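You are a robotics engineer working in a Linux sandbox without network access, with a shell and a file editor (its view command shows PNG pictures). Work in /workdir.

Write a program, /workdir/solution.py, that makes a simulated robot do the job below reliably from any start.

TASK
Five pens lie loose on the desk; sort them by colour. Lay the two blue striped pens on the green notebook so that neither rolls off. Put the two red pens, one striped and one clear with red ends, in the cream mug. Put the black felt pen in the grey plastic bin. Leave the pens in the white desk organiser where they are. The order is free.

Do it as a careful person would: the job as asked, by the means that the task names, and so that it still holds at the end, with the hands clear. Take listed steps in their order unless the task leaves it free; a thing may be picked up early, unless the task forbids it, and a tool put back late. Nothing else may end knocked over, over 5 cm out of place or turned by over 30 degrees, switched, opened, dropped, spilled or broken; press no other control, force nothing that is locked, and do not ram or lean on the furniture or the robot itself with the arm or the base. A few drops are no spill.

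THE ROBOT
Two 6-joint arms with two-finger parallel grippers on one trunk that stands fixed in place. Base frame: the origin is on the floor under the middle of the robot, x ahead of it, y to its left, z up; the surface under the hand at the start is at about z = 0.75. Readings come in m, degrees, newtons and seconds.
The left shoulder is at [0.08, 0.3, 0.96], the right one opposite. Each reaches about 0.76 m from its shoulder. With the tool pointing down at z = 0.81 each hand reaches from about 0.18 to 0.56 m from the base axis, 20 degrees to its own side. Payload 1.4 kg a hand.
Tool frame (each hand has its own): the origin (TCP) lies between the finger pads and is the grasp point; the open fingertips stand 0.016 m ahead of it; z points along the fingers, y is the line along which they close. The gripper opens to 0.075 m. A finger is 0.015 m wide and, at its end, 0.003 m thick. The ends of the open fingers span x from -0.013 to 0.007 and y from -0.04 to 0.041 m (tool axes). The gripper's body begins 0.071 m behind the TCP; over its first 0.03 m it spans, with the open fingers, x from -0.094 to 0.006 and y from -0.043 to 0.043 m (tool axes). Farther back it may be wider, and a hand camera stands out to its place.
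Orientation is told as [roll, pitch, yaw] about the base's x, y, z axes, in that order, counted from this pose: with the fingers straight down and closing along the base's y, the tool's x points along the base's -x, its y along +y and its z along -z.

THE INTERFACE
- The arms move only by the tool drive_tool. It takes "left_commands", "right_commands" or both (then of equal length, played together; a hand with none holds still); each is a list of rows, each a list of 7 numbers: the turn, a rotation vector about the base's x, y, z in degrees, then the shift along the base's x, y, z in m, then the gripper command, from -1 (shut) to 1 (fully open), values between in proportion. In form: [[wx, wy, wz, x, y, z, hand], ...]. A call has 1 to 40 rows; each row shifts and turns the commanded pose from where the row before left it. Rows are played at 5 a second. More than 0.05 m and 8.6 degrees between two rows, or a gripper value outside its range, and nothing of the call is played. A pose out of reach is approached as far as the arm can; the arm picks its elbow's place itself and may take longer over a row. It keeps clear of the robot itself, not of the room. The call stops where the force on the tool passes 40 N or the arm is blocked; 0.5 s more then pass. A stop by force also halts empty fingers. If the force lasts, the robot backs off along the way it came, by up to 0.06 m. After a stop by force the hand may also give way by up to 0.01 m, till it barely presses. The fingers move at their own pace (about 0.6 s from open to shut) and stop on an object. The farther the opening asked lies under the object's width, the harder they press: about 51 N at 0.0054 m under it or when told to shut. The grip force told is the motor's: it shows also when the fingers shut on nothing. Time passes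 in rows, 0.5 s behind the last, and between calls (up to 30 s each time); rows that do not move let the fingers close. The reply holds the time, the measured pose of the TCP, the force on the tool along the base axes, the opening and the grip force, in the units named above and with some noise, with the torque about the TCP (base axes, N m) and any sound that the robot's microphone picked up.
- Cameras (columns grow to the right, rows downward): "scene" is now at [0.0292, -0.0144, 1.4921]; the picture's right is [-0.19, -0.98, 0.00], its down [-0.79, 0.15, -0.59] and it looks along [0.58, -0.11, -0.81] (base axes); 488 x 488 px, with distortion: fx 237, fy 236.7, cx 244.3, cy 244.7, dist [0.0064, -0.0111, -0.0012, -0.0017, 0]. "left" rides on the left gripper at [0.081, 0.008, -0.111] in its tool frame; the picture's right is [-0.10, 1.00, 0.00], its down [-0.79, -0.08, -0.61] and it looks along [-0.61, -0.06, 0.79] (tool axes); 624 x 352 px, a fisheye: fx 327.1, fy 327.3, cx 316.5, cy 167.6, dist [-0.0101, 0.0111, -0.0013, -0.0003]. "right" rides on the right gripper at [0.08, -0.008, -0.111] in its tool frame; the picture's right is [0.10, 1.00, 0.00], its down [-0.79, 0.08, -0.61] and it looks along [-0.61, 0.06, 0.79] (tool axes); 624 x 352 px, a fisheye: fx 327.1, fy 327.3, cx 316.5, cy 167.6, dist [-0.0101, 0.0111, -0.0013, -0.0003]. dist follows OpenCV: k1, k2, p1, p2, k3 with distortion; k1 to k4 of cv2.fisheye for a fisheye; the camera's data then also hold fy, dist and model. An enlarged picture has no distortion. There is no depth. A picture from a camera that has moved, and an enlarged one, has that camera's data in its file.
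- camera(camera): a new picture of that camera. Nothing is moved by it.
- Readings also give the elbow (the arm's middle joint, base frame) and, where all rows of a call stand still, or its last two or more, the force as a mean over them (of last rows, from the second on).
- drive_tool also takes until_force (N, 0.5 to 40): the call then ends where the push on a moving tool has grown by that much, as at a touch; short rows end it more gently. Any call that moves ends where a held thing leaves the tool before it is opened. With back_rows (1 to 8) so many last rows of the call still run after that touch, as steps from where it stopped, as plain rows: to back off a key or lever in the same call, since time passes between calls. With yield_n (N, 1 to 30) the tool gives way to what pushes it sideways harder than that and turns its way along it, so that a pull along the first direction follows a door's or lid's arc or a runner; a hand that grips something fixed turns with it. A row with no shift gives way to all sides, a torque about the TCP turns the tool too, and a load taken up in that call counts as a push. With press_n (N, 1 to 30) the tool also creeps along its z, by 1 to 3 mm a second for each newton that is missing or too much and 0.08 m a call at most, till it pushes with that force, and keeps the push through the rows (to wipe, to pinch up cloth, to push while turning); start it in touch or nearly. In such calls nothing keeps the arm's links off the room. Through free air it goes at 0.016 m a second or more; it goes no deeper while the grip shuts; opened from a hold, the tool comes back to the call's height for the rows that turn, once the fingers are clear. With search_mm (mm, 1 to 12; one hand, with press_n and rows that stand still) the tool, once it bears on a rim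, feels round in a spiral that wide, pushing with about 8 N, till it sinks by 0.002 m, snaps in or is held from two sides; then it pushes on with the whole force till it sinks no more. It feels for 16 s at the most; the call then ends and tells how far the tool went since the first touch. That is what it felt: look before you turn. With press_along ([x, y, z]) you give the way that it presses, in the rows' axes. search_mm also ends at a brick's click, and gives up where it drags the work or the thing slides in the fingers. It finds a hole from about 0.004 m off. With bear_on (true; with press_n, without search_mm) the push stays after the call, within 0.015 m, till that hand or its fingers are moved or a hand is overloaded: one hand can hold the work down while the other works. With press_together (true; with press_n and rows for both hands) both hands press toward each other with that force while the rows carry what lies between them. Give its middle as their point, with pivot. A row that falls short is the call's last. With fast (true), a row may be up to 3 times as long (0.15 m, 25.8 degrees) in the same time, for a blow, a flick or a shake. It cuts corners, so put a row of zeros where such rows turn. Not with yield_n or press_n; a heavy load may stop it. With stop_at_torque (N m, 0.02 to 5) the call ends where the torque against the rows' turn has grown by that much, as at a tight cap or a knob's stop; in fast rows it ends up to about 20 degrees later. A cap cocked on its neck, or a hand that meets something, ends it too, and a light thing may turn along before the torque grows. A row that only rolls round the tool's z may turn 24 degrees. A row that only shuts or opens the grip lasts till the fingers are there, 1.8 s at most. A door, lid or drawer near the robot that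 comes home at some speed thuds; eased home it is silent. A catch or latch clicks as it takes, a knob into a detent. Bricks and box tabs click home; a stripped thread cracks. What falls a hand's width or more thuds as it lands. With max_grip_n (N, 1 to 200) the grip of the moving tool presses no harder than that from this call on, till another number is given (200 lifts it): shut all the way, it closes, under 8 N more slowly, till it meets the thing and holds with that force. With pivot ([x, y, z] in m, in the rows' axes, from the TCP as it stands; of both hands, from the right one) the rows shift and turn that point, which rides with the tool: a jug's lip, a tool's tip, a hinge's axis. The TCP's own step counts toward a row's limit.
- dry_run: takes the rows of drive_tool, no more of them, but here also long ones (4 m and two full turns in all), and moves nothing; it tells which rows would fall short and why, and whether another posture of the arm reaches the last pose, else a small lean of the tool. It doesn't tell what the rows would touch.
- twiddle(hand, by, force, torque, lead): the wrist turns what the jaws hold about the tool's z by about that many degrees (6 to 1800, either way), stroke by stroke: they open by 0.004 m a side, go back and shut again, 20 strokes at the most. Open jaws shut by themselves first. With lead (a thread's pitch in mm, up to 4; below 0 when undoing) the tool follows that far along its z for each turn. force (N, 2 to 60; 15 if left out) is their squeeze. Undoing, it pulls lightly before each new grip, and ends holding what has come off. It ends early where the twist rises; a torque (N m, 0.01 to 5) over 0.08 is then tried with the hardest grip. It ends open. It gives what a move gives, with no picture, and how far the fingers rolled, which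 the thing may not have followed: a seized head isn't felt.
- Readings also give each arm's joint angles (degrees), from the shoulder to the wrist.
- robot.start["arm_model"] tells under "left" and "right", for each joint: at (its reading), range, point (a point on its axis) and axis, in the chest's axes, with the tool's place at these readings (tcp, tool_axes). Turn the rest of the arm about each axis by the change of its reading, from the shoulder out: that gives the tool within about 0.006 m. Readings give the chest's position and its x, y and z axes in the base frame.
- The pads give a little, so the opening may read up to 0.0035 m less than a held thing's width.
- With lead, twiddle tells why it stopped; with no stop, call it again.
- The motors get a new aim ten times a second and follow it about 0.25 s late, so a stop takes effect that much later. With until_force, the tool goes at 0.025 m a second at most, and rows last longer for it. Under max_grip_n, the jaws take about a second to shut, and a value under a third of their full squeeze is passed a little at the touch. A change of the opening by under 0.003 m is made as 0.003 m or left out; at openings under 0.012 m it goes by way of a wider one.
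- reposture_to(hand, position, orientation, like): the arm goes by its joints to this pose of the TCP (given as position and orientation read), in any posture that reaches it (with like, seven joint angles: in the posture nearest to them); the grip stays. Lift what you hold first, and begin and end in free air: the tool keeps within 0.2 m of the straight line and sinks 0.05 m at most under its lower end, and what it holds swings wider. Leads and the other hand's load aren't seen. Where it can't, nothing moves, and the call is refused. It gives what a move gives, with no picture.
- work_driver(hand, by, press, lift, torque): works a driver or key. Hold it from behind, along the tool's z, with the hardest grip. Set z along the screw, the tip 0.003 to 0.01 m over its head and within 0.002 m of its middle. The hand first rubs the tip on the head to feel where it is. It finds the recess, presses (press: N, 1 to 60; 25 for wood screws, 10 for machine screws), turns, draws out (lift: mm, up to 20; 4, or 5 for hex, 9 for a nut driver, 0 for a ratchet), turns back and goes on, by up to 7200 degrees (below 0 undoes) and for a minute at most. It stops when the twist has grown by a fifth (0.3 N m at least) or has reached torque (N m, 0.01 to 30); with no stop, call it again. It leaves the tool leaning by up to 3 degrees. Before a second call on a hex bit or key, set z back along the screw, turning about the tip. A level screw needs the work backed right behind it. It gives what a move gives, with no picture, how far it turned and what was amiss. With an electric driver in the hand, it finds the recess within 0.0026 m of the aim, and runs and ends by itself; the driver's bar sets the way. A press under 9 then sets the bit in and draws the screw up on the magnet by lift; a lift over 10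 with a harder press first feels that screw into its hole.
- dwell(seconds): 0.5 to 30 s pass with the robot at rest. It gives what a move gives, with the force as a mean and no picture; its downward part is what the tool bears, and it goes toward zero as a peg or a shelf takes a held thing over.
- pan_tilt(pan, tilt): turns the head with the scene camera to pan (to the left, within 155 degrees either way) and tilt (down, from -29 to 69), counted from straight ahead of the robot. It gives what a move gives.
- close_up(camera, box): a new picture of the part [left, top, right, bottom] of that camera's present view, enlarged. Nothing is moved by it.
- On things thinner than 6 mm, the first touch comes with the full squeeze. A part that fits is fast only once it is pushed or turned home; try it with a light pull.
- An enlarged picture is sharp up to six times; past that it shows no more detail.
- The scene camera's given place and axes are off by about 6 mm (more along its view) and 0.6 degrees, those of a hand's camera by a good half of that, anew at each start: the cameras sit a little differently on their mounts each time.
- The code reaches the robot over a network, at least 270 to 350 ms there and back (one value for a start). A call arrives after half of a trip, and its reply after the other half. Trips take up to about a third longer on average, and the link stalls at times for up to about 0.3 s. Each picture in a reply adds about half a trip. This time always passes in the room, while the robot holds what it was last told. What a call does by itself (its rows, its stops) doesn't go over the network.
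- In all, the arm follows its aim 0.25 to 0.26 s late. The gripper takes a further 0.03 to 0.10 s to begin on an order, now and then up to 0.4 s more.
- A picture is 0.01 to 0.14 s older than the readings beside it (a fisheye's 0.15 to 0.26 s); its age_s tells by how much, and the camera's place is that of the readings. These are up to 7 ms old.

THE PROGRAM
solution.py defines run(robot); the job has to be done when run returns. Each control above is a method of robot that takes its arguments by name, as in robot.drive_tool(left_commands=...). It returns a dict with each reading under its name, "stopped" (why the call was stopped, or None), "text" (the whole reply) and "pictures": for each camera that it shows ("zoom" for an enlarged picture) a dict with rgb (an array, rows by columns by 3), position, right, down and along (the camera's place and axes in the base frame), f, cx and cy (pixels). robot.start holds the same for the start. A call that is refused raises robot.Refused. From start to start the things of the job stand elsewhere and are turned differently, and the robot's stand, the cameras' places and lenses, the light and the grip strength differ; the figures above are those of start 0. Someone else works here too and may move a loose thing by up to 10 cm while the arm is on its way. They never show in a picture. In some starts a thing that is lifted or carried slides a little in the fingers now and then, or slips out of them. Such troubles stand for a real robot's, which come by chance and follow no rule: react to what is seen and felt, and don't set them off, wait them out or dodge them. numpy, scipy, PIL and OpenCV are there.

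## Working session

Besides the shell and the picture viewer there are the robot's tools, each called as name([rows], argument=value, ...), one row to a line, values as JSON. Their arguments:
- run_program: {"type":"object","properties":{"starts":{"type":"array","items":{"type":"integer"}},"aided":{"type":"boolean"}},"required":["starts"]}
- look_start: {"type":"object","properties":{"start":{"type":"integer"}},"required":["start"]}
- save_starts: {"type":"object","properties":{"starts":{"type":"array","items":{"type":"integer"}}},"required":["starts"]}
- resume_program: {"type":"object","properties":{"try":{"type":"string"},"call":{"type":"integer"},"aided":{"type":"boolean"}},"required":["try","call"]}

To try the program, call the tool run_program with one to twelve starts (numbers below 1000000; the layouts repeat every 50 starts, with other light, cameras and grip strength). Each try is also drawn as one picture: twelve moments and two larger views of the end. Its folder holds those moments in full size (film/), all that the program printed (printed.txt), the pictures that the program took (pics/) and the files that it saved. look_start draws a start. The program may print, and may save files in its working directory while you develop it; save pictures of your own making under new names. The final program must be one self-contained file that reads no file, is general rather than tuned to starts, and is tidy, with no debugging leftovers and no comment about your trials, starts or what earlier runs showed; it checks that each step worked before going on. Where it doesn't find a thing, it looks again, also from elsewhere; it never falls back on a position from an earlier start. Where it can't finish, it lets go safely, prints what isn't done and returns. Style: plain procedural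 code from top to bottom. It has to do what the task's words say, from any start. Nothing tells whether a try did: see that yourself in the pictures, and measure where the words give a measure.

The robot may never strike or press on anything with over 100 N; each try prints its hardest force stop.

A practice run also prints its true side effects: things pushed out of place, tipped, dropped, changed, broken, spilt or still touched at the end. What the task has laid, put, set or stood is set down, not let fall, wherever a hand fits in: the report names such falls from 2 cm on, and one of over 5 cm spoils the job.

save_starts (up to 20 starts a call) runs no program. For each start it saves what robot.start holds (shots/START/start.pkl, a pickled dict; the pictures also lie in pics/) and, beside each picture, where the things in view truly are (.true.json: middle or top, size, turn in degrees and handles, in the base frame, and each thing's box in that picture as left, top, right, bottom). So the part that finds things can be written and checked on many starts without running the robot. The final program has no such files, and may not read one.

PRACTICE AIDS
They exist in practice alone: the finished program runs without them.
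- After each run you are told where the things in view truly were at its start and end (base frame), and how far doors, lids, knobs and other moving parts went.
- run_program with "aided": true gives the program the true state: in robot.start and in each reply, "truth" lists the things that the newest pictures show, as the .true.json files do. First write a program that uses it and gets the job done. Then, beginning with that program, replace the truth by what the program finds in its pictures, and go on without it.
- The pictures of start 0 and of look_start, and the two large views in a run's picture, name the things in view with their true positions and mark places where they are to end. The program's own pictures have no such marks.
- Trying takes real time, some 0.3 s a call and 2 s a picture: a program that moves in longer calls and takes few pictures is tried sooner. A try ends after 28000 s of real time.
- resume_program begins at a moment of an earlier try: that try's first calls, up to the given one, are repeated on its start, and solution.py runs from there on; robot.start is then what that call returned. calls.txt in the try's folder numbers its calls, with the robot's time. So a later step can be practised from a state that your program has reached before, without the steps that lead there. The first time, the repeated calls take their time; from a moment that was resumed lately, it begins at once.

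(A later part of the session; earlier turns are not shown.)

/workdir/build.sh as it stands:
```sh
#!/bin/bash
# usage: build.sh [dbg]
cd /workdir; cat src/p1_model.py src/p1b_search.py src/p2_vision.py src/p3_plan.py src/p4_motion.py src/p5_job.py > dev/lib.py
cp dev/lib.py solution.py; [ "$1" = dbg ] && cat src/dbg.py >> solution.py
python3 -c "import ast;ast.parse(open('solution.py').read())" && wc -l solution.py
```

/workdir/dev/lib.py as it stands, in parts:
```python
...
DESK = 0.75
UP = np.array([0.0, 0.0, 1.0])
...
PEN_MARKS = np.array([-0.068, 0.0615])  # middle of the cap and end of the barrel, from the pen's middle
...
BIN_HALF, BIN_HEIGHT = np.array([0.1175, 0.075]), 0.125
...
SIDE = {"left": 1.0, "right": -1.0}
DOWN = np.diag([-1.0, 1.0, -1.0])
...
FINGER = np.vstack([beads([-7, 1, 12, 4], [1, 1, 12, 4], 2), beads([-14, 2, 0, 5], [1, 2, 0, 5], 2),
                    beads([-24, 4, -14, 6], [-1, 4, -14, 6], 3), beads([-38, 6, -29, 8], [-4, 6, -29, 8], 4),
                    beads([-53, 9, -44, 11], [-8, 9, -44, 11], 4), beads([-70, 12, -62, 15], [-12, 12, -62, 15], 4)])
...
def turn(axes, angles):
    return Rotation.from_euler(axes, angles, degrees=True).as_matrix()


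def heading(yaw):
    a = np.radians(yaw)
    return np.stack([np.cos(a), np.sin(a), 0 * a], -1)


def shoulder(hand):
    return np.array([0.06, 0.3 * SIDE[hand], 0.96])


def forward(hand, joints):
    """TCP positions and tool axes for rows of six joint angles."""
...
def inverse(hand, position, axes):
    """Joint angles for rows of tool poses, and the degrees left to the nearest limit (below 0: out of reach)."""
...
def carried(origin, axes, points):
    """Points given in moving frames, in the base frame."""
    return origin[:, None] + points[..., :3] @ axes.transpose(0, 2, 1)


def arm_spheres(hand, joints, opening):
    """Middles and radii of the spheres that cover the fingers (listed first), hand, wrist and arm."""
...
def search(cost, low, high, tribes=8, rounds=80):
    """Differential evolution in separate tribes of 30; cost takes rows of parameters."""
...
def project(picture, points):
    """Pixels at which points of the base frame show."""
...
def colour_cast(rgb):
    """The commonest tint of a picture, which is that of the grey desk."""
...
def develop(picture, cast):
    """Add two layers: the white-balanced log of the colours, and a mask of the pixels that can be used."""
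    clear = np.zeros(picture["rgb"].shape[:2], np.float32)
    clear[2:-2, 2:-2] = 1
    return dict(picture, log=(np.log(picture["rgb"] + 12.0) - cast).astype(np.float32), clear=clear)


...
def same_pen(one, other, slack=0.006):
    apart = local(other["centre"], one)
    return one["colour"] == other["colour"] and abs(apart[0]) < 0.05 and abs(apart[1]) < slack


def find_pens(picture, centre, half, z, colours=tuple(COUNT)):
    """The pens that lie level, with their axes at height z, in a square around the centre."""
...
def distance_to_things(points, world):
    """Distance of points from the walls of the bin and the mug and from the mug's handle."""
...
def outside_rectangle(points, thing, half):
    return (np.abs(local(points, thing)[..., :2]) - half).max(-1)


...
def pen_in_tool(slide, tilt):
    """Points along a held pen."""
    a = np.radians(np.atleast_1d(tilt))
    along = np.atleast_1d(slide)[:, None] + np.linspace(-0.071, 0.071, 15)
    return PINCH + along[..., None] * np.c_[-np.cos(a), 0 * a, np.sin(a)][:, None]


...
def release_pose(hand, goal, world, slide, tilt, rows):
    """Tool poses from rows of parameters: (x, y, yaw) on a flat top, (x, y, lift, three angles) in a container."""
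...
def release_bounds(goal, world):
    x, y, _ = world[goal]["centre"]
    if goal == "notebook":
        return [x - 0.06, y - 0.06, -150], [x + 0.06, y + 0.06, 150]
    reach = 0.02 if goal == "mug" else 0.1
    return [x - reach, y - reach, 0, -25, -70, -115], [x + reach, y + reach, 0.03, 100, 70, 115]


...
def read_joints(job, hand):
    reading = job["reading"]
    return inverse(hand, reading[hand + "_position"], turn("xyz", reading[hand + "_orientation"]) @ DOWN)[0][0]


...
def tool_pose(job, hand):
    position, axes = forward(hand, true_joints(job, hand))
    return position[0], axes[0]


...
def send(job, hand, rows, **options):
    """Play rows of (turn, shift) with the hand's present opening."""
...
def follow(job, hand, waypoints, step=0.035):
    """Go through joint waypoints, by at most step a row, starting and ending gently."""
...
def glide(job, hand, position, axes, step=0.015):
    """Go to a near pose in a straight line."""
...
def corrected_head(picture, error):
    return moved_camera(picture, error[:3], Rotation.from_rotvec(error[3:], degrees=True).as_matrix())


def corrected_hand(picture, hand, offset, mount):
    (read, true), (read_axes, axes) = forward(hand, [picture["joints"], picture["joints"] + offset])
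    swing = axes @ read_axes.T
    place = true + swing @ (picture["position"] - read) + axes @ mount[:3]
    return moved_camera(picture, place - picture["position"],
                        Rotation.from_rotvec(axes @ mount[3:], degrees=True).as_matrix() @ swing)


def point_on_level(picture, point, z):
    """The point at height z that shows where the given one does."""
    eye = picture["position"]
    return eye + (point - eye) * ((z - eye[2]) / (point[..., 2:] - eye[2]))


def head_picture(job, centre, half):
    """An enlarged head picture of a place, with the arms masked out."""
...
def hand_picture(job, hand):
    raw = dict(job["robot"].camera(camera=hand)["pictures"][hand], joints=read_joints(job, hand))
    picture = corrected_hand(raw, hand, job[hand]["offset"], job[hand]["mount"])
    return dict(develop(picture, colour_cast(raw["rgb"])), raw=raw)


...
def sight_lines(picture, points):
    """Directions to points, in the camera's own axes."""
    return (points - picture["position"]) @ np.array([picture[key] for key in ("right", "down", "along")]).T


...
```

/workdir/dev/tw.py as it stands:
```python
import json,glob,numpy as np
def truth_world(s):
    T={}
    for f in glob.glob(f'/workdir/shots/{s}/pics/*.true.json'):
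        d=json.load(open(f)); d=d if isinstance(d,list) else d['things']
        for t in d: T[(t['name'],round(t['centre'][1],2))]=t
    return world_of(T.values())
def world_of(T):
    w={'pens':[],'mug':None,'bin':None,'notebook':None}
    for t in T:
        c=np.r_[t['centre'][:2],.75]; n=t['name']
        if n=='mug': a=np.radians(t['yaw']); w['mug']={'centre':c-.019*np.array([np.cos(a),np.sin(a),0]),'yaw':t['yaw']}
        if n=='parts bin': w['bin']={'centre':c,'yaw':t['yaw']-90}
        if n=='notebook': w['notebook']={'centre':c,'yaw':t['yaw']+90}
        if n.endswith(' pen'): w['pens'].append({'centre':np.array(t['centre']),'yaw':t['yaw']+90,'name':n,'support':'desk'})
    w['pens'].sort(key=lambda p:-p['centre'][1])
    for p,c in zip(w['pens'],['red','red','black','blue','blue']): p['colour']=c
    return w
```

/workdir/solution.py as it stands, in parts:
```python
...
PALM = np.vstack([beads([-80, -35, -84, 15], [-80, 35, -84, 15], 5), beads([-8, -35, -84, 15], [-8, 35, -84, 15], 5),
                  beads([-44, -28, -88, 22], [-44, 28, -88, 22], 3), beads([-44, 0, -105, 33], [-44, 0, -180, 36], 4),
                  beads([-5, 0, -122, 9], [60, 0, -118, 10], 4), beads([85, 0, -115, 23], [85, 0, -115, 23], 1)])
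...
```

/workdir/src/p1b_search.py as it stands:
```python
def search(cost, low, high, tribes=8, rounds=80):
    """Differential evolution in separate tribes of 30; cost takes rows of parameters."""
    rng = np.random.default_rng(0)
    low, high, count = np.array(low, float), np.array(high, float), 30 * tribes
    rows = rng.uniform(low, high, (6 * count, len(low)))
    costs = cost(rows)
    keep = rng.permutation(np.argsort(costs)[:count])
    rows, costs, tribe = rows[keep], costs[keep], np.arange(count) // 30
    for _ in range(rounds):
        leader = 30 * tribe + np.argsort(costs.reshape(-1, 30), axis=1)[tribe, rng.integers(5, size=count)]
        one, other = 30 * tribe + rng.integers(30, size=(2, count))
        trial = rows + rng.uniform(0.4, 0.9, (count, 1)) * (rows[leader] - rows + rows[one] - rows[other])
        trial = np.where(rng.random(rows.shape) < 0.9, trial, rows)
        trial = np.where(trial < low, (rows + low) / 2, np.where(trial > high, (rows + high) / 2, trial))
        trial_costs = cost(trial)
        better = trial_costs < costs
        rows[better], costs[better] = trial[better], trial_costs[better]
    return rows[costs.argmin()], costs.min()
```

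```bash
cd /workdir/dev && cat > t10.py <<'E'
import sys,lib
from lib import *
from tw import *
np.set_printoptions(suppress=True,precision=0,linewidth=200)
def info(hand,w,slide,tilt,rows):
    position,axes=release_pose(hand,'bin',w,slide,tilt,rows)
    pen=carried(position,axes,pen_in_tool(slide,tilt))
    q,spare=inverse(hand,position,axes); m,r=arm_spheres(hand,q,.016)
    room=np.minimum((distance_to_things(m,w)-r).min(1),distance_to_things(pen,w).min(1))
    room=np.minimum(room,-outside_rectangle(pen,w['bin'],BIN_HALF).max(1))
    room=np.minimum(room,(m[...,2]-r)[:,2*len(FINGER):].min(1)-DESK)
    return pen[...,2].mean(1)-.757,room,spare
def c(hand,w,x):
    f,room,spare=info(hand,w,x[:,0],x[:,1],x[:,2:])
    return 1000*f+3000*np.maximum(.015-room,0)+5*np.maximum(3-spare,0)+np.abs(x[:,1])*.02
for s in map(int,sys.argv[1:]):
    w=truth_world(s); lo,hi=release_bounds('bin',w); out=f'{s:2d}'
    for (t0,t1) in ((-15,38),(-50,45),(-90,90)):
        res=[]
        for h in SIDE:
            for sl in ((-.058,0),(0,.058)):
                x,cc=search(lambda x:c(h,w,x),[sl[0],t0]+lo,[sl[1],t1]+hi,6,70); res.append((cc,h,x))
        cc,h,x=min(res,key=lambda r:r[0]); f,room,sp=info(h,w,x[:1],x[1:2],x[None,2:])
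        out+=f" | {h[0]} fall {f[0]*1000:3.0f} room {room[0]*1000:2.0f} sl {x[0]*1000:3.0f} tilt {x[1]:3.0f} ang {x[5:]}".ljust(62)
    print(out,flush=True)
E
(OMP_NUM_THREADS=1 python3 t10.py 0 1 2 3 4 5 6 7 8 9 > o1.txt & OMP_NUM_THREADS=1 python3 t10.py 10 11 12 13 14 15 16 17 18 19 > o2.txt; wait); cat o1.txt o2.txt
```

```text
 0 | r fall  -1 room 17 sl  50 tilt  17 ang [ 18.   0. -13.]     | r fall  -1 room 16 sl  46 tilt  17 ang [ 19.  14. -11.]     | r fall  -1 room 16 sl  57 tilt  20 ang [ 19.  -4. -12.]    
 1 | l fall  -1 room 16 sl  21 tilt   0 ang [ 18.   8. -68.]     | l fall  -1 room 18 sl  53 tilt  -0 ang [ 14.   6. -66.]     | l fall  -1 room 15 sl  48 tilt   0 ang [  6.   3. -66.]    
 2 | r fall  -1 room 17 sl   7 tilt  -0 ang [  17.   -8. -115.]  | l fall  -1 room 16 sl  43 tilt   4 ang [ 15.   8. -50.]     | l fall  -1 room 17 sl  41 tilt   6 ang [ 19.   9. -50.]    
 3 | r fall  13 room 15 sl  50 tilt  19 ang [ 14.   9. -34.]     | r fall  11 room 15 sl  54 tilt  19 ang [ 13.   4. -32.]     | r fall  17 room 15 sl  57 tilt  34 ang [ 18.  -8. -30.]    
 4 | l fall  12 room 15 sl -54 tilt  38 ang [48. -3. -9.]        | l fall  15 room 15 sl  55 tilt  31 ang [18.  4.  6.]        | l fall  14 room 15 sl  54 tilt  29 ang [17. -2.  7.]       
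 5 | l fall  -1 room 18 sl  50 tilt  11 ang [ 17. -10.  25.]     | l fall  -1 room 18 sl  55 tilt   8 ang [ 16. -17.  26.]     | l fall  -1 room 16 sl  50 tilt  11 ang [15. -7. 24.]       
 6 | l fall  -1 room 16 sl  44 tilt   0 ang [ 17.   9. -64.]     | l fall  -1 room 15 sl  22 tilt   7 ang [ 17.  -1. -66.]     | l fall  -1 room 17 sl  53 tilt   3 ang [ 16.   4. -67.]    
 7 | r fall  39 room 15 sl -33 tilt  -5 ang [ 36.   1. -33.]     | r fall  25 room 12 sl  30 tilt  45 ang [28. -7. -7.]        | r fall  22 room 15 sl  58 tilt  48 ang [ 30.   2. -10.]    
 8 | r fall  -1 room 15 sl  18 tilt  36 ang [33. 17. 37.]        | r fall  -1 room 16 sl  35 tilt  30 ang [30. 11. 39.]        | r fall  -1 room 15 sl  40 tilt  25 ang [29.  3. 39.]       
 9 | l fall  -1 room 15 sl  22 tilt  27 ang [ 28. -14. -54.]     | r fall   1 room 12 sl   9 tilt  -4 ang [  15.   -3. -115.]  | l fall  -1 room 15 sl  44 tilt  28 ang [ 28. -15. -57.]    
10 | r fall  -1 room 15 sl  54 tilt   5 ang [ 19.  11. -48.]     | r fall  -1 room 18 sl  53 tilt  12 ang [ 23.   4. -50.]     | r fall  -1 room 16 sl  27 tilt  21 ang [ 21.  -8. -43.]    
11 | r fall  -1 room 16 sl  41 tilt  29 ang [30.  6. -4.]        | r fall  -1 room 16 sl  54 tilt  28 ang [27. -5. -2.]        | r fall  -1 room 16 sl  39 tilt  29 ang [29.  9. -3.]       
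12 | r fall  51 room 15 sl -53 tilt   7 ang [54.  8.  1.]        | r fall  51 room 15 sl -54 tilt   8 ang [54. 12.  3.]        | l fall  49 room 15 sl -58 tilt -80 ang [55.  6. -1.]       
13 | r fall  40 room 15 sl -31 tilt  -4 ang [ 33. -15. -52.]     | r fall  24 room 14 sl  26 tilt  41 ang [ 25.  -3. -34.]     | r fall  19 room 15 sl  49 tilt  34 ang [ 25.   5. -41.]    
14 | r fall  -1 room 15 sl  41 tilt  27 ang [29. 10. 48.]        | r fall  -1 room 15 sl  49 tilt  27 ang [28. 12. 53.]        | r fall  -1 room 16 sl  23 tilt  31 ang [30. 15. 44.]       
15 | r fall  -0 room 15 sl -56 tilt  38 ang [ 39.  -6. -22.]     | r fall  14 room 16 sl  57 tilt  24 ang [ 14.   0. -30.]     | r fall  11 room 15 sl  56 tilt  18 ang [ 11.  -1. -38.]    
16 | r fall  -1 room 16 sl  41 tilt  26 ang [26. -2. -9.]        | r fall  -1 room 16 sl  26 tilt  28 ang [29.  7. -9.]        | r fall  -1 room 16 sl  44 tilt  30 ang [ 30.  -1. -10.]    
17 | l fall  -1 room 16 sl  54 tilt   2 ang [ 4. -3. 25.]        | l fall  -1 room 15 sl  58 tilt   0 ang [  5. -10.  27.]     | l fall  -1 room 17 sl  55 tilt   1 ang [ 4. -6. 23.]       
18 | r fall  -1 room 17 sl  43 tilt   5 ang [17. -3. 63.]        | r fall  -1 room 17 sl  28 tilt   1 ang [17. -9. 59.]        | r fall  -1 room 17 sl  53 tilt   4 ang [19. -7. 59.]       
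19 | r fall  -1 room 16 sl  24 tilt  27 ang [ 31.   4. -25.]     | r fall  -1 room 17 sl  25 tilt  30 ang [ 33.   3. -23.]     | r fall  -1 room 15 sl  30 tilt  30 ang [ 34.   4. -24.]    
```

```bash
cd /workdir/dev && cat > rp.py <<'E'
import pickle,copy,lib
from lib import *
np.set_printoptions(suppress=True,linewidth=200)
def load(run): return pickle.load(open(f'/workdir/runs/{run}/log.pkl','rb'))
def job_at(log,i):
    st=copy.deepcopy(log[i][3]); st['reading']=next(r for n,k,r,s in log[i::-1] if 'left_position' in r); return st
def pic_at(log,i,job=None):
    job=job or job_at(log,i); n,kw,r,_=log[i]
    class R:
        def close_up(s,**k): return r
        def camera(s,**k): return r
    job=dict(job,robot=R(),eye=next(r['pictures']['scene'] for n,k,r,s in log if 'scene' in r.get('pictures',{}) and n=='camera'),reading=job_at(log,i)['reading'])
    return head_picture(job,np.array([.5,0,.75]),.3) if kw['camera']=='scene' else hand_picture(job,kw['camera'])
E
cat > t11.py <<'E'
from rp import *
from tw import *
import sys
log=load(sys.argv[1]); w=truth_world(int(sys.argv[1].split('start')[1])%50)
for i,(n,kw,r,st) in enumerate(log):
    for h in SIDE:
        if n=='drive_tool' and st and 'grip' in st[h] and st[h]['opening']==0:
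            job=job_at(log,i); p,R=tool_pose(job,h); c=p+pen_in_tool(*st[h]['grip'])[0].mean(0)@R.T
            t=[t for t in r['truth'] if 'felt' in t['name']]
            if t: print(i,h,c.round(3),'true-est',((t[0]['centre']-c)*1000).round())
# recalibrate with true pens
zero=job_at(log,4); pens=[p for p in w['pens'] if p['colour']!='black']; mid=w['pens'][2]['centre']
S=[]
for i,(n,kw,r,st) in enumerate(log[:60]):
    if n=='camera' and kw['camera'] in SIDE:
        pic=pic_at(log,i); seen=find_pens(pic,mid,.24,.754,('red','blue'))
        pairs=[(k,o['marks']) for k,p in enumerate(pens) for o in seen if same_pen(p,o,.029)]
        if not pairs: continue
        idx,m=zip(*pairs); S.append((kw['camera'],pic['raw'],list(idx),sight_lines(pic,np.array(m))))
marks=np.array([p['centre']+PEN_MARKS[:,None]*heading(p['yaw']) for p in pens])
def res(x,h):
    out=[]
    for c,raw,idx,lines in S:
        if c==h:
            p=corrected_hand(raw,h,x[:6],x[6:]); rays=lines@np.array([p[k] for k in('right','down','along')])
            out.append((point_on_level(p,p['position']+rays,.754)-marks[idx])[...,:2]*1000)
    return out
sp=np.array([1, 0.6, 1, 1.2, 1.8, 2] + [0.0035] * 3 + [0.4] * 3)
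for h in SIDE:
    print(h,'raw',[o[:,0].mean(0).round().tolist()+[len(o)] for o in res(np.zeros(12),h)])
    x=least_squares(lambda x:np.r_[x,np.concatenate(res(x*sp,h)).ravel()/1.5],np.zeros(12)).x*sp
    print('  fit',x[:6].round(1),(x[6:9]*1000).round(1),x[9:].round(1),[o[:,0].mean(0).round(1).tolist() for o in res(x,h)],np.concatenate(res(x,h)).std(0).round(1).ravel())
    st=log[-1][3][h]; x=np.r_[st['offset'],st['mount']]
    print('  run',x[:6].round(1),(x[6:9]*1000).round(1),x[9:].round(1),[o[:,0].mean(0).round(1).tolist() for o in res(x,h)])
print(log[-1][3]['head error'].round(4))
E
python3 t11.py 006_start3
```

```text
71 right [0.346 0.017 0.783] true-est [12. 11. -1.]
72 right [ 0.522 -0.072  0.895] true-est [ 4. 15.  1.]
75 right [ 0.541 -0.066  0.814] true-est [ 5. 16. -4.]
76 right [ 0.253 -0.534  0.951] true-est [19. 18. -8.]
left raw [[-5.0, -1.0, 1], [-7.0, 1.0, 4], [-7.0, 1.0, 4], [-4.0, 3.0, 3], [-3.0, 1.0, 3]]
  fit [ 0.2 -0.1  0.8 -1.1  0.4  0.6] [-3.5 -2.1 -1.4] [-0.2  0.1  0. ] [[0.2, 0.6], [0.2, 0.2], [-0.4, 0.1], [0.5, 0.3], [0.2, -0.4]] [0.5 0.5 1.7 0.8]
  run [-2.   0.2  0.4 -0.7  0.4  1.3] [-2.6 -3.4 -1.2] [-0.3 -0.2  0. ] [[-8.5, -8.5], [-10.7, -9.0], [-10.9, -9.5], [-11.4, -9.5], [-12.2, -10.0]]
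right raw [[-2.0, 28.0, 2], [7.0, 35.0, 2], [5.0, 42.0, 4], [15.0, 68.0, 3], [-2.0, 52.0, 3], [0.0, 35.0, 4]]
  fit [-2.6  0.2  1.4  1.4 -0.   5. ] [-7.2  4.4  1.5] [ 0.5  1.3 -0.3] [[1.9, -2.8], [0.8, -1.4], [-0.3, 0.5], [-0.0, 2.3], [-2.2, -4.4], [0.8, -1.2]] [1.2 2.4 4.4 2. ]
  run [-1.9  0.4  1.8  2.8 -0.3  2.5] [-1.   0.3  0.6] [ 0.3  0.1 -0.1] [[-13.7, -10.2], [-8.0, -9.4], [-11.3, -9.4], [-9.7, -9.2], [-10.2, -9.6], [-12.0, -9.2]]
[-0.0101 -0.002   0.0044 -0.0661  0.958  -0.9533]
```

```bash
cd /workdir/dev && cat >> t11.py <<'E'
print()
for c,raw,idx,lines in S:
    def r1(x):
        p=corrected_hand(raw,c,x,np.zeros(6)); rays=lines@np.array([p[k] for k in('right','down','along')])
        e=(point_on_level(p,p['position']+rays,.754)-marks[idx])[...,:2]*1000; e[:,1,0]*=.3; e[:,0,0]*=.6; return e.ravel()
    o=least_squares(lambda x:np.r_[x/4,r1(x)/.3],np.zeros(6)); x=o.x; sd=np.sqrt(np.diag(np.linalg.inv(o.jac.T@o.jac)))
    (a,b),(A,B)=forward(c,[raw['joints'],raw['joints']+x])
    print(c[0],idx,raw['joints'].round(),x.round(1),'sd',sd.round(1),'tcp',((b-a)*1000).round(),Rotation.from_matrix(B@A.T).as_rotvec(degrees=True).round(1),round(r1(x).std(),2))
for i,(n,kw,r,st) in enumerate(log):
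    for h in SIDE:
        if n=='drive_tool' and st and 'grip' in st[h] and st[h]['opening']==0:
            job=job_at(log,i); job[h]['offset']*=0; p,R=tool_pose(job,h); c=p+pen_in_tool(*st[h]['grip'])[0].mean(0)@R.T
            t=[t for t in r['truth'] if 'felt' in t['name']]; ax=R@np.diff(pen_in_tool(*st[h]['grip'])[0,::14],axis=0)[0]
            if t: print(i,h,read_joints(job,h).round(),'true-read',((t[0]['centre']-c)*1000).round(),t[0]['yaw']+90,np.degrees(np.arctan2(ax[1],ax[0])).round(1),t[0].get('tilt'),np.degrees(np.arccos(-ax[2]/.142)).round(1))
E
python3 t11.py 006_start3 | tail -16
```

```text
l [1] [-49.   9. 110.  45.   9.  86.] [ 0.7  0.1 -0.1 -0.3  0.3  0.6] sd [2.1 2.1 2.7 2.6 3.  0.9] tcp [6. 1. 1.] [-0.3 -0.4  1.4] 0.0
l [0, 1, 2, 3] [-42.  32.  74.  75.  -0.  41.] [-0.8  1.3 -1.5  0.1  1.8  1.8] sd [0.2 0.5 0.8 0.5 0.3 0.3] tcp [ 4. -5. -3.] [ 1.2 -1.3  1. ] 0.22
l [0, 1, 2, 3] [-67.   8. 124.  34.  31.  62.] [ 0.   0.5 -0.6  0.2  0.8  1. ] sd [0.1 0.2 0.2 0.2 0.1 0.2] tcp [ 3. -2.  1.] [-0.2 -0.7  1.1] 0.66
l [1, 2, 3] [-52.  -8. 137.  23.  13.   6.] [-0.8  0.7 -0.5 -0.3  1.3  1.2] sd [0.3 0.1 0.3 0.4 0.4 0.3] tcp [ 1. -3.  0.] [ 0.1 -0.7  0.8] 0.15
l [1, 2, 3] [-45.   6. 114.  43.   5. -40.] [-1.5 -0.4  0.9 -1.1  1.9  2.2] sd [0.3 0.3 0.6 0.6 0.4 0.3] tcp [-4. -3. -1.] [ 0.2 -1.4  1.2] 0.13
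r [2, 3] [ 55.  18.  98.  49. -11. -92.] [-2.1  3.  -2.1  3.4 -0.5  4.1] sd [0.5 0.8 1.1 0.9 0.7 0.3] tcp [  8. -17. -14.] [-5.   2.   1.7] 0.16
r [0, 1] [ 48.  42.  55.  80.   1. -50.] [-1.5  1.4 -0.   2.  -0.9  3.4] sd [0.6 1.4 2.7 1.9 0.7 0.8] tcp [  5. -18. -10.] [-3.2  1.6  1.8] 0.2
r [0, 1, 2, 3] [ 72.  18. 109.  37. -31. -69.] [-3.3  2.1 -0.1  1.3 -0.1  5.8] sd [0.1 0.2 0.3 0.3 0.1 0.2] tcp [ 17. -22. -13.] [-6.3  0.9  1.6] 0.31
r [0, 1, 2] [ 61.   2. 126.  20. -17. -16.] [-3.8  3.8 -2.   2.8  1.5  6. ] sd [0.2 0.1 0.3 0.4 0.3 0.3] tcp [ 15. -18. -15.] [-6.  2.  2.] 0.24
r [0, 1, 2] [ 53.  14. 103.  42.  -7.  31.] [-1.7  3.  -1.6  2.9 -0.9  3.8] sd [0.2 0.3 0.7 0.7 0.3 0.3] tcp [  9. -15. -12.] [-5.1  1.3  1.5] 0.28
r [0, 1, 2, 3] [ 55.  30.  92.  45. -10. -56.] [-2.   3.2 -2.7  3.9 -1.   4.1] sd [0.1 0.2 0.4 0.3 0.2 0.1] tcp [ 10. -19. -12.] [-5.2  1.6  1.8] 0.92
71 right [ 51.  39.  92.  36. -10. -53.] true-read [  8. -20. -13.] 0.0 -1.8 89 92.2
72 right [ 29.  56.  35.  73.  -7. -37.] true-read [ -5. -11. -13.] -7.0 -8.8 89 93.3
75 right [ 29.  56.  56.  48.  -7. -37.] true-read [ -6. -12. -20.] 10.0 -9.3 41 97.4
76 right [-49.  13.  91.  71.   0.  -2.] true-read [ -4.  26. -16.] -28.0 -50.4 23 81.1
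```

```bash
cd /workdir && cp dev/lib.py solution.py && cat >> solution.py <<'E'


def run(robot):
    import pickle
    job = {"robot": robot, "reading": robot.start}
    hand = min(SIDE, key=lambda h: robot.start[h + "_grip_width"])
    job[hand] = {"offset": np.zeros(6), "opening": 0, "aim": read_joints(job, hand)}
    p, R = tool_pose(job, hand)
    glide(job, hand, p + [-0.03, 0, 0.13], turn("y", -20) @ R)
    rng = np.random.default_rng(1); out = []
    while len(out) < 70:
        b = rng.uniform(-40, 72) * -SIDE[hand]
        R = turn("ZYX", [b, -rng.uniform(-10, 85), rng.uniform(-35, 35)]) @ turn("z", rng.uniform(-105, 105)) @ DOWN
        p = shoulder(hand) + heading(b) * rng.uniform(0.28, 0.7) + UP * rng.uniform(-0.12, 0.12)
        q, spare = inverse(hand, p, R)
        if spare[0] < 6: continue
        way = np.linspace(job[hand]["aim"], q[0], 20)[1:]
        m, r = arm_spheres(hand, way, 0.01); pen = carried(*forward(hand, way), pen_in_tool(0.017, 13.5))
        m = np.concatenate([m, pen], 1); r = np.r_[r, np.full(15, .004)]
        if (m[..., 2] - r < np.where(m[..., 0] + r > 0.44, 0.92, 0.80)).any() or m[:, :60, 0].min() < 0.17: continue
        follow(job, hand, q, 0.045)
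        send(job, hand, np.zeros((1, 6)))
        out.append((hand, {k: v for k, v in job["reading"].items() if k != "pictures"}))
        pickle.dump(out, open("poses.pkl", "wb"))
E
```

```text
(no output)
```

resume_program(try="006_start3", call=72, aided=true)

```text
start 3: the program ran to its end; ended at 507 s after 141 calls; force stops 0; side effects: pen is still touched; picture: runs/008_start3/film.png
truly, at the start (base frame, m): clear gel pen middle [0.367, 0.15, 0.754], turned -90.0 degrees; mug middle [0.651, 0.208, 0.797], turned 81.0 degrees; striped ballpoint pen middle [0.367, 0.09, 0.754], turned -90.0 degrees; felt pen middle [0.367, 0.03, 0.754], turned -90.0 degrees; parts bin middle [0.611, -0.068, 0.812], turned 83.0 degrees; striped ballpoint pen middle [0.367, -0.03, 0.754], turned -90.0 degrees; notebook middle [0.389, -0.326, 0.756], turned 37.0 degrees; striped ballpoint pen middle [0.367, -0.09, 0.754], turned -90.0 degrees; new sealing strip middle [0.55, -0.3, 0.754], turned -90.0 degrees; new sealing strip length middle [0.55, -0.258, 0.753], turned to 0.0 degrees (shut 0.0, open 50.0); new sealing strip length middle [0.55, -0.342, 0.753], turned to 0.0 degrees (shut 0.0, open 50.0); new sealing strip length middle [0.55, -0.216, 0.753], turned to -0.0 degrees (shut 0.0, open 50.0); new sealing strip length middle [0.55, -0.384, 0.753], turned to -0.0 degrees (shut 0.0, open 50.0); new sealing strip length middle [0.55, -0.426, 0.753], turned to -0.0 degrees (shut 0.0, open 50.0); steel screw dish middle [0.612, -0.215, 0.76], turned -90.0 degrees; power lead connector middle [0.66, -0.32, 0.755], turned 0.0 degrees
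truly, at the end (base frame, m): clear gel pen middle [0.367, 0.15, 0.754], turned -90.0 degrees; mug middle [0.651, 0.208, 0.797], turned 81.0 degrees; striped ballpoint pen middle [0.367, 0.09, 0.754], turned -90.0 degrees; felt pen middle [0.407, -0.469, 1.053], turned -167.0 degrees; parts bin middle [0.611, -0.068, 0.812], turned 83.0 degrees; striped ballpoint pen middle [0.367, -0.03, 0.754], turned -90.0 degrees; notebook middle [0.389, -0.326, 0.756], turned 37.0 degrees; striped ballpoint pen middle [0.367, -0.09, 0.754], turned -90.0 degrees; new sealing strip length middle [0.55, -0.426, 0.753], turned to -0.0 degrees (shut 0.0, open 50.0); new sealing strip length middle [0.55, -0.384, 0.753], turned to -0.0 degrees (shut 0.0, open 50.0); new sealing strip length middle [0.55, -0.342, 0.753], turned to 0.0 degrees (shut 0.0, open 50.0); new sealing strip middle [0.55, -0.3, 0.754], turned -90.0 degrees; new foam gasket middle [0.552, -0.63, 0.753], turned -90.0 degrees; new sealing strip length middle [0.55, -0.258, 0.753], turned to 0.0 degrees (shut 0.0, open 50.0); new sealing strip length middle [0.55, -0.216, 0.753], turned to -0.0 degrees (shut 0.0, open 50.0); power lead connector middle [0.66, -0.32, 0.755], turned 0.0 degrees
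truly, parts that move: new sealing strip length turns from 0 (shut) to 50 (open) degrees: 0 at the start, 0 to 0 on the way, 0 at the end; new sealing strip length turns from 0 (shut) to 50 (open) degrees: 0 at the start, 0 to 0 on the way, 0 at the end; new sealing strip length turns from 0 (shut) to 50 (open) degrees: -0 at the start, -0 to -0 on the way, -0 at the end; new sealing strip length turns from 0 (shut) to 50 (open) degrees: -0 at the start, -0 to -0 on the way, -0 at the end; new sealing strip length turns from 0 (shut) to 50 (open) degrees: -0 at the start, -0 to -0 on the way, -0 at the end; rubber sealing strip length turns from 0 (shut) to 50 (open) degrees: -0 at the start, -0 to -0 on the way, -0 at the end; rubber sealing strip length turns from 0 (shut) to 50 (open) degrees: 0 at the start, 0 to 0 on the way, 0 at the end; rubber sealing strip length turns from 0 (shut) to 50 (open) degrees: 0.2 at the start, 0.2 to 0.2 on the way, 0.2 at the end
```

```bash
cd /workdir/dev && cp ../solution.py poses_exp.py && cat > t12.py <<'E'
from rp import *
import sys
D=pickle.load(open(f'../runs/{sys.argv[1]}/poses.pkl','rb')); h=D[0][0]
Q=np.array([read_joints({'reading':r},h) for _,r in D]); T=[[t for t in r['truth'] if 'felt' in t['name']][0] for _,r in D]
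C=np.array([t['centre'] for t in T]); TI=np.array([t.get('tilt',0) for t in T])
print(len(Q),[r[h+'_grip_width'] for _,r in D][::10])
dQ=np.sign(np.diff(Q,axis=0,prepend=Q[:1]))
def torque(Q):
    def U(q):
        m,r=arm_spheres(h,q,.007); z=m[...,2]; nt=2*len(FINGER)+len(PALM)
        return .6*z[:,2*len(FINGER):nt].mean(1)+.1*z[:,nt-1]+.5*z[:,nt:nt+5].mean(1)+1.*z[:,nt+5:nt+11].mean(1)+1.2*z[:,nt+11:].mean(1)
    return np.array([-(U(Q+e)-U(Q-e))/2*57.3*9.81 for e in np.eye(6)]).T
TQ=torque(Q); print('torque sd',TQ.std(0).round(2),TQ.mean(0).round(2))
A=np.radians(Q)
F={'off':np.ones_like(Q),'gain':A-A.mean(0),'flex':TQ/np.maximum(TQ.std(0),.01),'sgn':np.tanh(TQ/.03),'dir':dQ,'sin':np.sin(A),'cos':np.cos(A),'sin2':np.sin(2*A),'cos2':np.cos(2*A)}
def fit(keys,base=False,show=False):
    def res(x):
        q=Q+sum(F[k]*x[6*i:6*i+6] for i,k in enumerate(keys)); p,R=forward(h,q); y=x[6*len(keys):]
        pen=carried(p,R,pen_in_tool(.017+y[0]/100,13.5+y[1]*3)+[0,y[9]/2000,y[2]/500])
        if base: pen=(pen-shoulder(h))@Rotation.from_rotvec(y[3:6],degrees=True).as_matrix().T+shoulder(h)+y[6:9]/300
        inc=np.degrees(np.arccos(np.clip((pen[:,0,2]-pen[:,-1,2])/.142,-1,1)))
        return np.c_[(pen.mean(1)-C)*1000,inc-TI]
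    x=least_squares(lambda x:np.r_[res(x).ravel(),x/2],np.zeros(6*len(keys)+10),loss='soft_l1').x
    print(keys,base,res(x).std(0).round(2))
    if show:
        for i,k in enumerate(keys): print('   ',k,x[6*i:6*i+6].round(2))
        print('   ',x[6*len(keys):].round(2))
    return res(x)
fit([]);fit(['off'],show=1);fit(['off'],1)
for k in ('gain','flex','sgn','dir'): fit(['off',k])
fit(['off','sin','cos']); fit(['off','sin2','cos2'])
r=fit(['off','gain','flex','sgn','dir'],1,1)
r=fit(list(F),1,1)
E
python3 t12.py 008_start3
```

```text
70 [0.0067, 0.0067, 0.0067, 0.0064, 0.0064, 0.0064, 0.0064]
torque sd [0.   2.88 0.48 0.39 0.17 0.14] [-0.    6.1   4.58  0.68 -0.02 -0.02]
[] False [6.95 9.92 9.01 2.26]
['off'] False [2.83 7.64 5.63 0.79]
    off [-1.12  3.45 -2.87  3.38  0.63  2.79]
    [-0.57  0.63  2.02 -0.    0.    0.    0.    0.    0.    4.83]
['off'] 1 [0.91 1.08 0.64 0.33]
['off', 'gain'] False [3.12 2.28 2.46 0.83]
['off', 'flex'] False [3.07 8.37 2.45 0.88]
['off', 'sgn'] False [2.78 7.74 5.3  0.79]
['off', 'dir'] False [3.58 6.85 4.31 0.83]
['off', 'sin', 'cos'] False [2.78 2.15 1.83 0.85]
['off', 'sin2', 'cos2'] False [2.75 2.47 2.   0.83]
['off', 'gain', 'flex', 'sgn', 'dir'] 1 [0.55 0.51 0.4  0.29]
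    off [-0.08  1.17  0.19  4.02 -0.28  2.25]
    gain [ 0.1   0.33 -0.11  0.12  0.03  0.2 ]
    flex [-0.   -0.05  0.    0.23  0.1   0.05]
    sgn [ 0.   -0.12  0.19  0.1   0.02  0.14]
    dir [-0.15 -0.04 -0.   -0.03 -0.06 -0.05]
    [-0.25  0.36  1.72  0.04 -1.33 -0.08  5.52  0.96 -1.28  0.01]
['off', 'gain', 'flex', 'sgn', 'dir', 'sin', 'cos', 'sin2', 'cos2'] 1 [0.46 0.45 0.36 0.3 ]
    off [-0.54  0.7   0.35  2.71 -0.13  2.19]
    gain [ 0.16  0.22 -0.12  0.15 -0.03  0.22]
    flex [-0.   -0.05  0.01  0.21  0.1   0.05]
    sgn [ 0.   -0.14  0.35  0.09 -0.    0.36]
    dir [-0.15 -0.04 -0.01 -0.03 -0.04 -0.11]
    sin [ 0.33  0.23 -0.32  0.54 -0.01  0.14]
    cos [ 1.29  0.43  0.35  1.93 -0.18 -0.01]
    sin2 [-0.21 -0.01 -0.17 -0.42 -0.03  0.14]
    cos2 [-0.34 -0.03  0.04 -0.56  0.03 -0.13]
    [-0.25  0.36  1.82  0.03 -1.34 -0.54  5.6   0.94 -1.25 -0.1 ]
```

```bash
cd /workdir/dev && cat >> t12.py <<'E'
print('-----')
def model(x,Q):
    p,R=forward(h,Q+x[:6]); S=Rotation.from_rotvec(x[6:9],degrees=True).as_matrix()
    return (p-shoulder(h))@S.T+shoulder(h)+x[9:12]/1000,S@R
for mask in (1,0):
    def res(x):
        x=x.copy(); x[6:9]*=mask
        pen=carried(*model(x,Q),pen_in_tool(.017+x[12]/1000,13.5+x[13])+[0,0,x[14]/1000])
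        inc=np.degrees(np.arccos(np.clip((pen[:,0,2]-pen[:,-1,2])/.142,-1,1)))
        return np.c_[(pen.mean(1)-C)*1000,inc-TI]
    x=least_squares(lambda x:np.r_[res(x).ravel(),x/10],np.zeros(15),loss='soft_l1').x; x[6:9]*=mask
    print(x.round(2),res(x).std(0).round(2))
    for z in (.78,.9):
      for X in (.3,.4,.5):
        P=np.array([[X,y,z] for y in (-.5,-.4,-.3,-.2,-.1,0)])*[1,-SIDE[h],1]; q=inverse(h,P,np.array([DOWN]*6))[0]
        print(z,X,*((model(x,q)[0]-P)*1000).round())
E
python3 t12.py 008_start3 | sed -n '/-----/,$p'
```

```text
-----
[-0.1   1.24  0.08  4.53 -0.23  2.19  0.04 -1.27 -0.09 18.04  3.23 -5.29 -2.26  0.97  2.07] [0.89 1.09 0.64 0.33]
0.78 0.3 [ 2. 14. -3.] [-0.  8. -1.] [-1.  0. -1.] [ 1. -7. -1.] [  4. -13.  -3.] [  7. -16.  -5.]
0.78 0.4 [ 1. 11. -2.] [-1.  6. -1.] [-1. -0. -1.] [ 0. -6. -1.] [  2. -11.  -2.] [  5. -14.  -4.]
0.78 0.5 [-0.  8. -2.] [-1.  4. -1.] [-1. -0. -1.] [-0. -5. -1.] [ 2. -9. -2.] [-27. -32.  -7.]
0.9 0.3 [ 2. 12. -3.] [-1.  7. -1.] [-1.  0. -1.] [ 0. -7. -1.] [  4. -12.  -3.] [  7. -15.  -5.]
0.9 0.4 [ 0.  9. -2.] [-1.  5. -1.] [-1. -0. -1.] [-0. -5. -1.] [  2. -10.  -2.] [  5. -13.  -4.]
0.9 0.5 [-17.  14.  -8.] [-1.  4. -1.] [-1. -0. -1.] [-0. -5. -1.] [-15. -15.  -8.] [-47. -42. -22.]
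[-0.12  0.51 -0.24  4.79 -0.4   2.37  0.   -0.    0.   17.67  3.05 -4.43 -2.26  0.99  1.58] [1.09 1.21 2.07 0.65]
0.78 0.3 [ 0. 11. -2.] [-2.  6. -2.] [-2. -0. -1.] [-0. -7. -2.] [  2. -12.  -3.] [  5. -15.  -4.]
0.78 0.4 [-1.  9. -3.] [-2.  4. -2.] [-2. -1. -2.] [-1. -6. -2.] [  1. -10.  -3.] [  3. -13.  -4.]
0.78 0.5 [-2.  7. -3.] [-3.  3. -3.] [-3. -1. -3.] [-2. -5. -3.] [-0. -9. -3.] [-30. -31.  -8.]
0.9 0.3 [ 1. 11. -2.] [-1.  6. -1.] [-1. -0. -1.] [ 0. -7. -1.] [  3. -11.  -2.] [  6. -14.  -3.]
0.9 0.4 [-0.  8. -3.] [-1.  4. -2.] [-2. -1. -2.] [-0. -5. -2.] [ 1. -9. -3.] [  4. -12.  -4.]
0.9 0.5 [-18.  14. -10.] [-2.  3. -3.] [-2. -1. -3.] [-1. -5. -3.] [-16. -15. -10.] [-48. -42. -23.]
```

```bash
cd /workdir && bash build.sh dbg && cd dev && cat > bins.py <<'E'
# builds a test set of head pictures with a truth-calibrated camera
from rp import *
from tw import *
def head_fix(pic,w):
    best=None
    mid=w['pens'][2]['centre']; f=[p for p in find_pens(pic,mid,.2,.754,('red','blue'))]
    pairs=[(p,o) for p in w['pens'] for o in f if same_pen(p,o,.028)]
    X=np.array([p['centre']+PEN_MARKS[:,None]*heading(p['yaw']) for p,o in pairs]); U=project(pic,np.array([o['marks'] for p,o in pairs]))
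    return least_squares(lambda x:np.r_[(project(corrected_head(pic,x),X)-U).ravel(),x[:3]/.006,x[3:]/.6],np.zeros(6),x_scale=[.006]*3+[.6]*3).x
if __name__=='__main__':
    S=[]
    for s in (1,2,12,17):
        L=pickle.load(open(f'../runs/003_start{s}/log.pkl','rb')); w=truth_world(s); cast=colour_cast(L[2][1]['rgb'])
        x=head_fix(develop(L[5][1],cast),w)
        for i in (1,2,3,4): S.append((s,i,develop(corrected_head(L[i][1],x),cast),w))
    for run,ii,k in (('006_start3',(4,9,10,45,46),12),('006_start12',(9,10),12)):
        log=load(run); s=int(run.split('start')[1]); w=truth_world(s); job=job_at(log,k); job['head error']=head_fix(pic_at(log,k),w)
        for i in ii: S.append((s,i,pic_at(log,i,job),w))
    S=[t for t in S if (np.abs(project(t[2],t[3]['bin']['centre']+[0,0,.06])-244)<170).all()]
    pickle.dump(S,open('binset.pkl','wb')); print([(s,i,round(p['f'])) for s,i,p,w in S])
E
python3 bins.py && cat > t13.py <<'E'
from rp import *
S=pickle.load(open('binset.pkl','rb')); ims=[]
for s in (1,2,3,12,17):
    _,i,p,w=max([t for t in S if t[0]==s],key=lambda t:t[2]['f']); b=w['bin']
    u0=project(p,b['centre']+[0,0,.06]); K=1250/p['f']
    im=cv2.warpAffine(p['rgb'][:,:,::-1],np.array([[K,0,230-K*u0[0]],[0,K,230-K*u0[1]]]),(460,460),flags=cv2.INTER_CUBIC)
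    pts=np.array([[a*u,c*v,z] for a in(1,-1) for c in (1,-1) for u,v,z in((.1175,.075,.125),(.112,.0695,0))]+[[.1175,c*.059,z] for c in(1,-1) for z in (.072,.125)])
    for u in (project(p,b['centre']+pts@turn('z',b['yaw']).T)-u0)*K+230: cv2.circle(im,tuple(np.rint(u).astype(int)),2,(0,0,255),-1)
    ims.append(im)
ims.append(ims[0]*0)
cv2.imwrite('a.png',np.vstack([np.hstack(ims[:3]),np.hstack(ims[3:])]))
E
python3 t13.py
```

```text
1032 solution.py
[(1, 1, 474), (1, 2, 471), (1, 3, 652), (2, 1, 583), (2, 2, 581), (12, 1, 492), (12, 2, 489), (17, 1, 583), (17, 3, 801), (3, 4, 550), (3, 9, 358), (3, 10, 840), (3, 45, 809), (3, 46, 358), (12, 9, 358), (12, 10, 895)]
```

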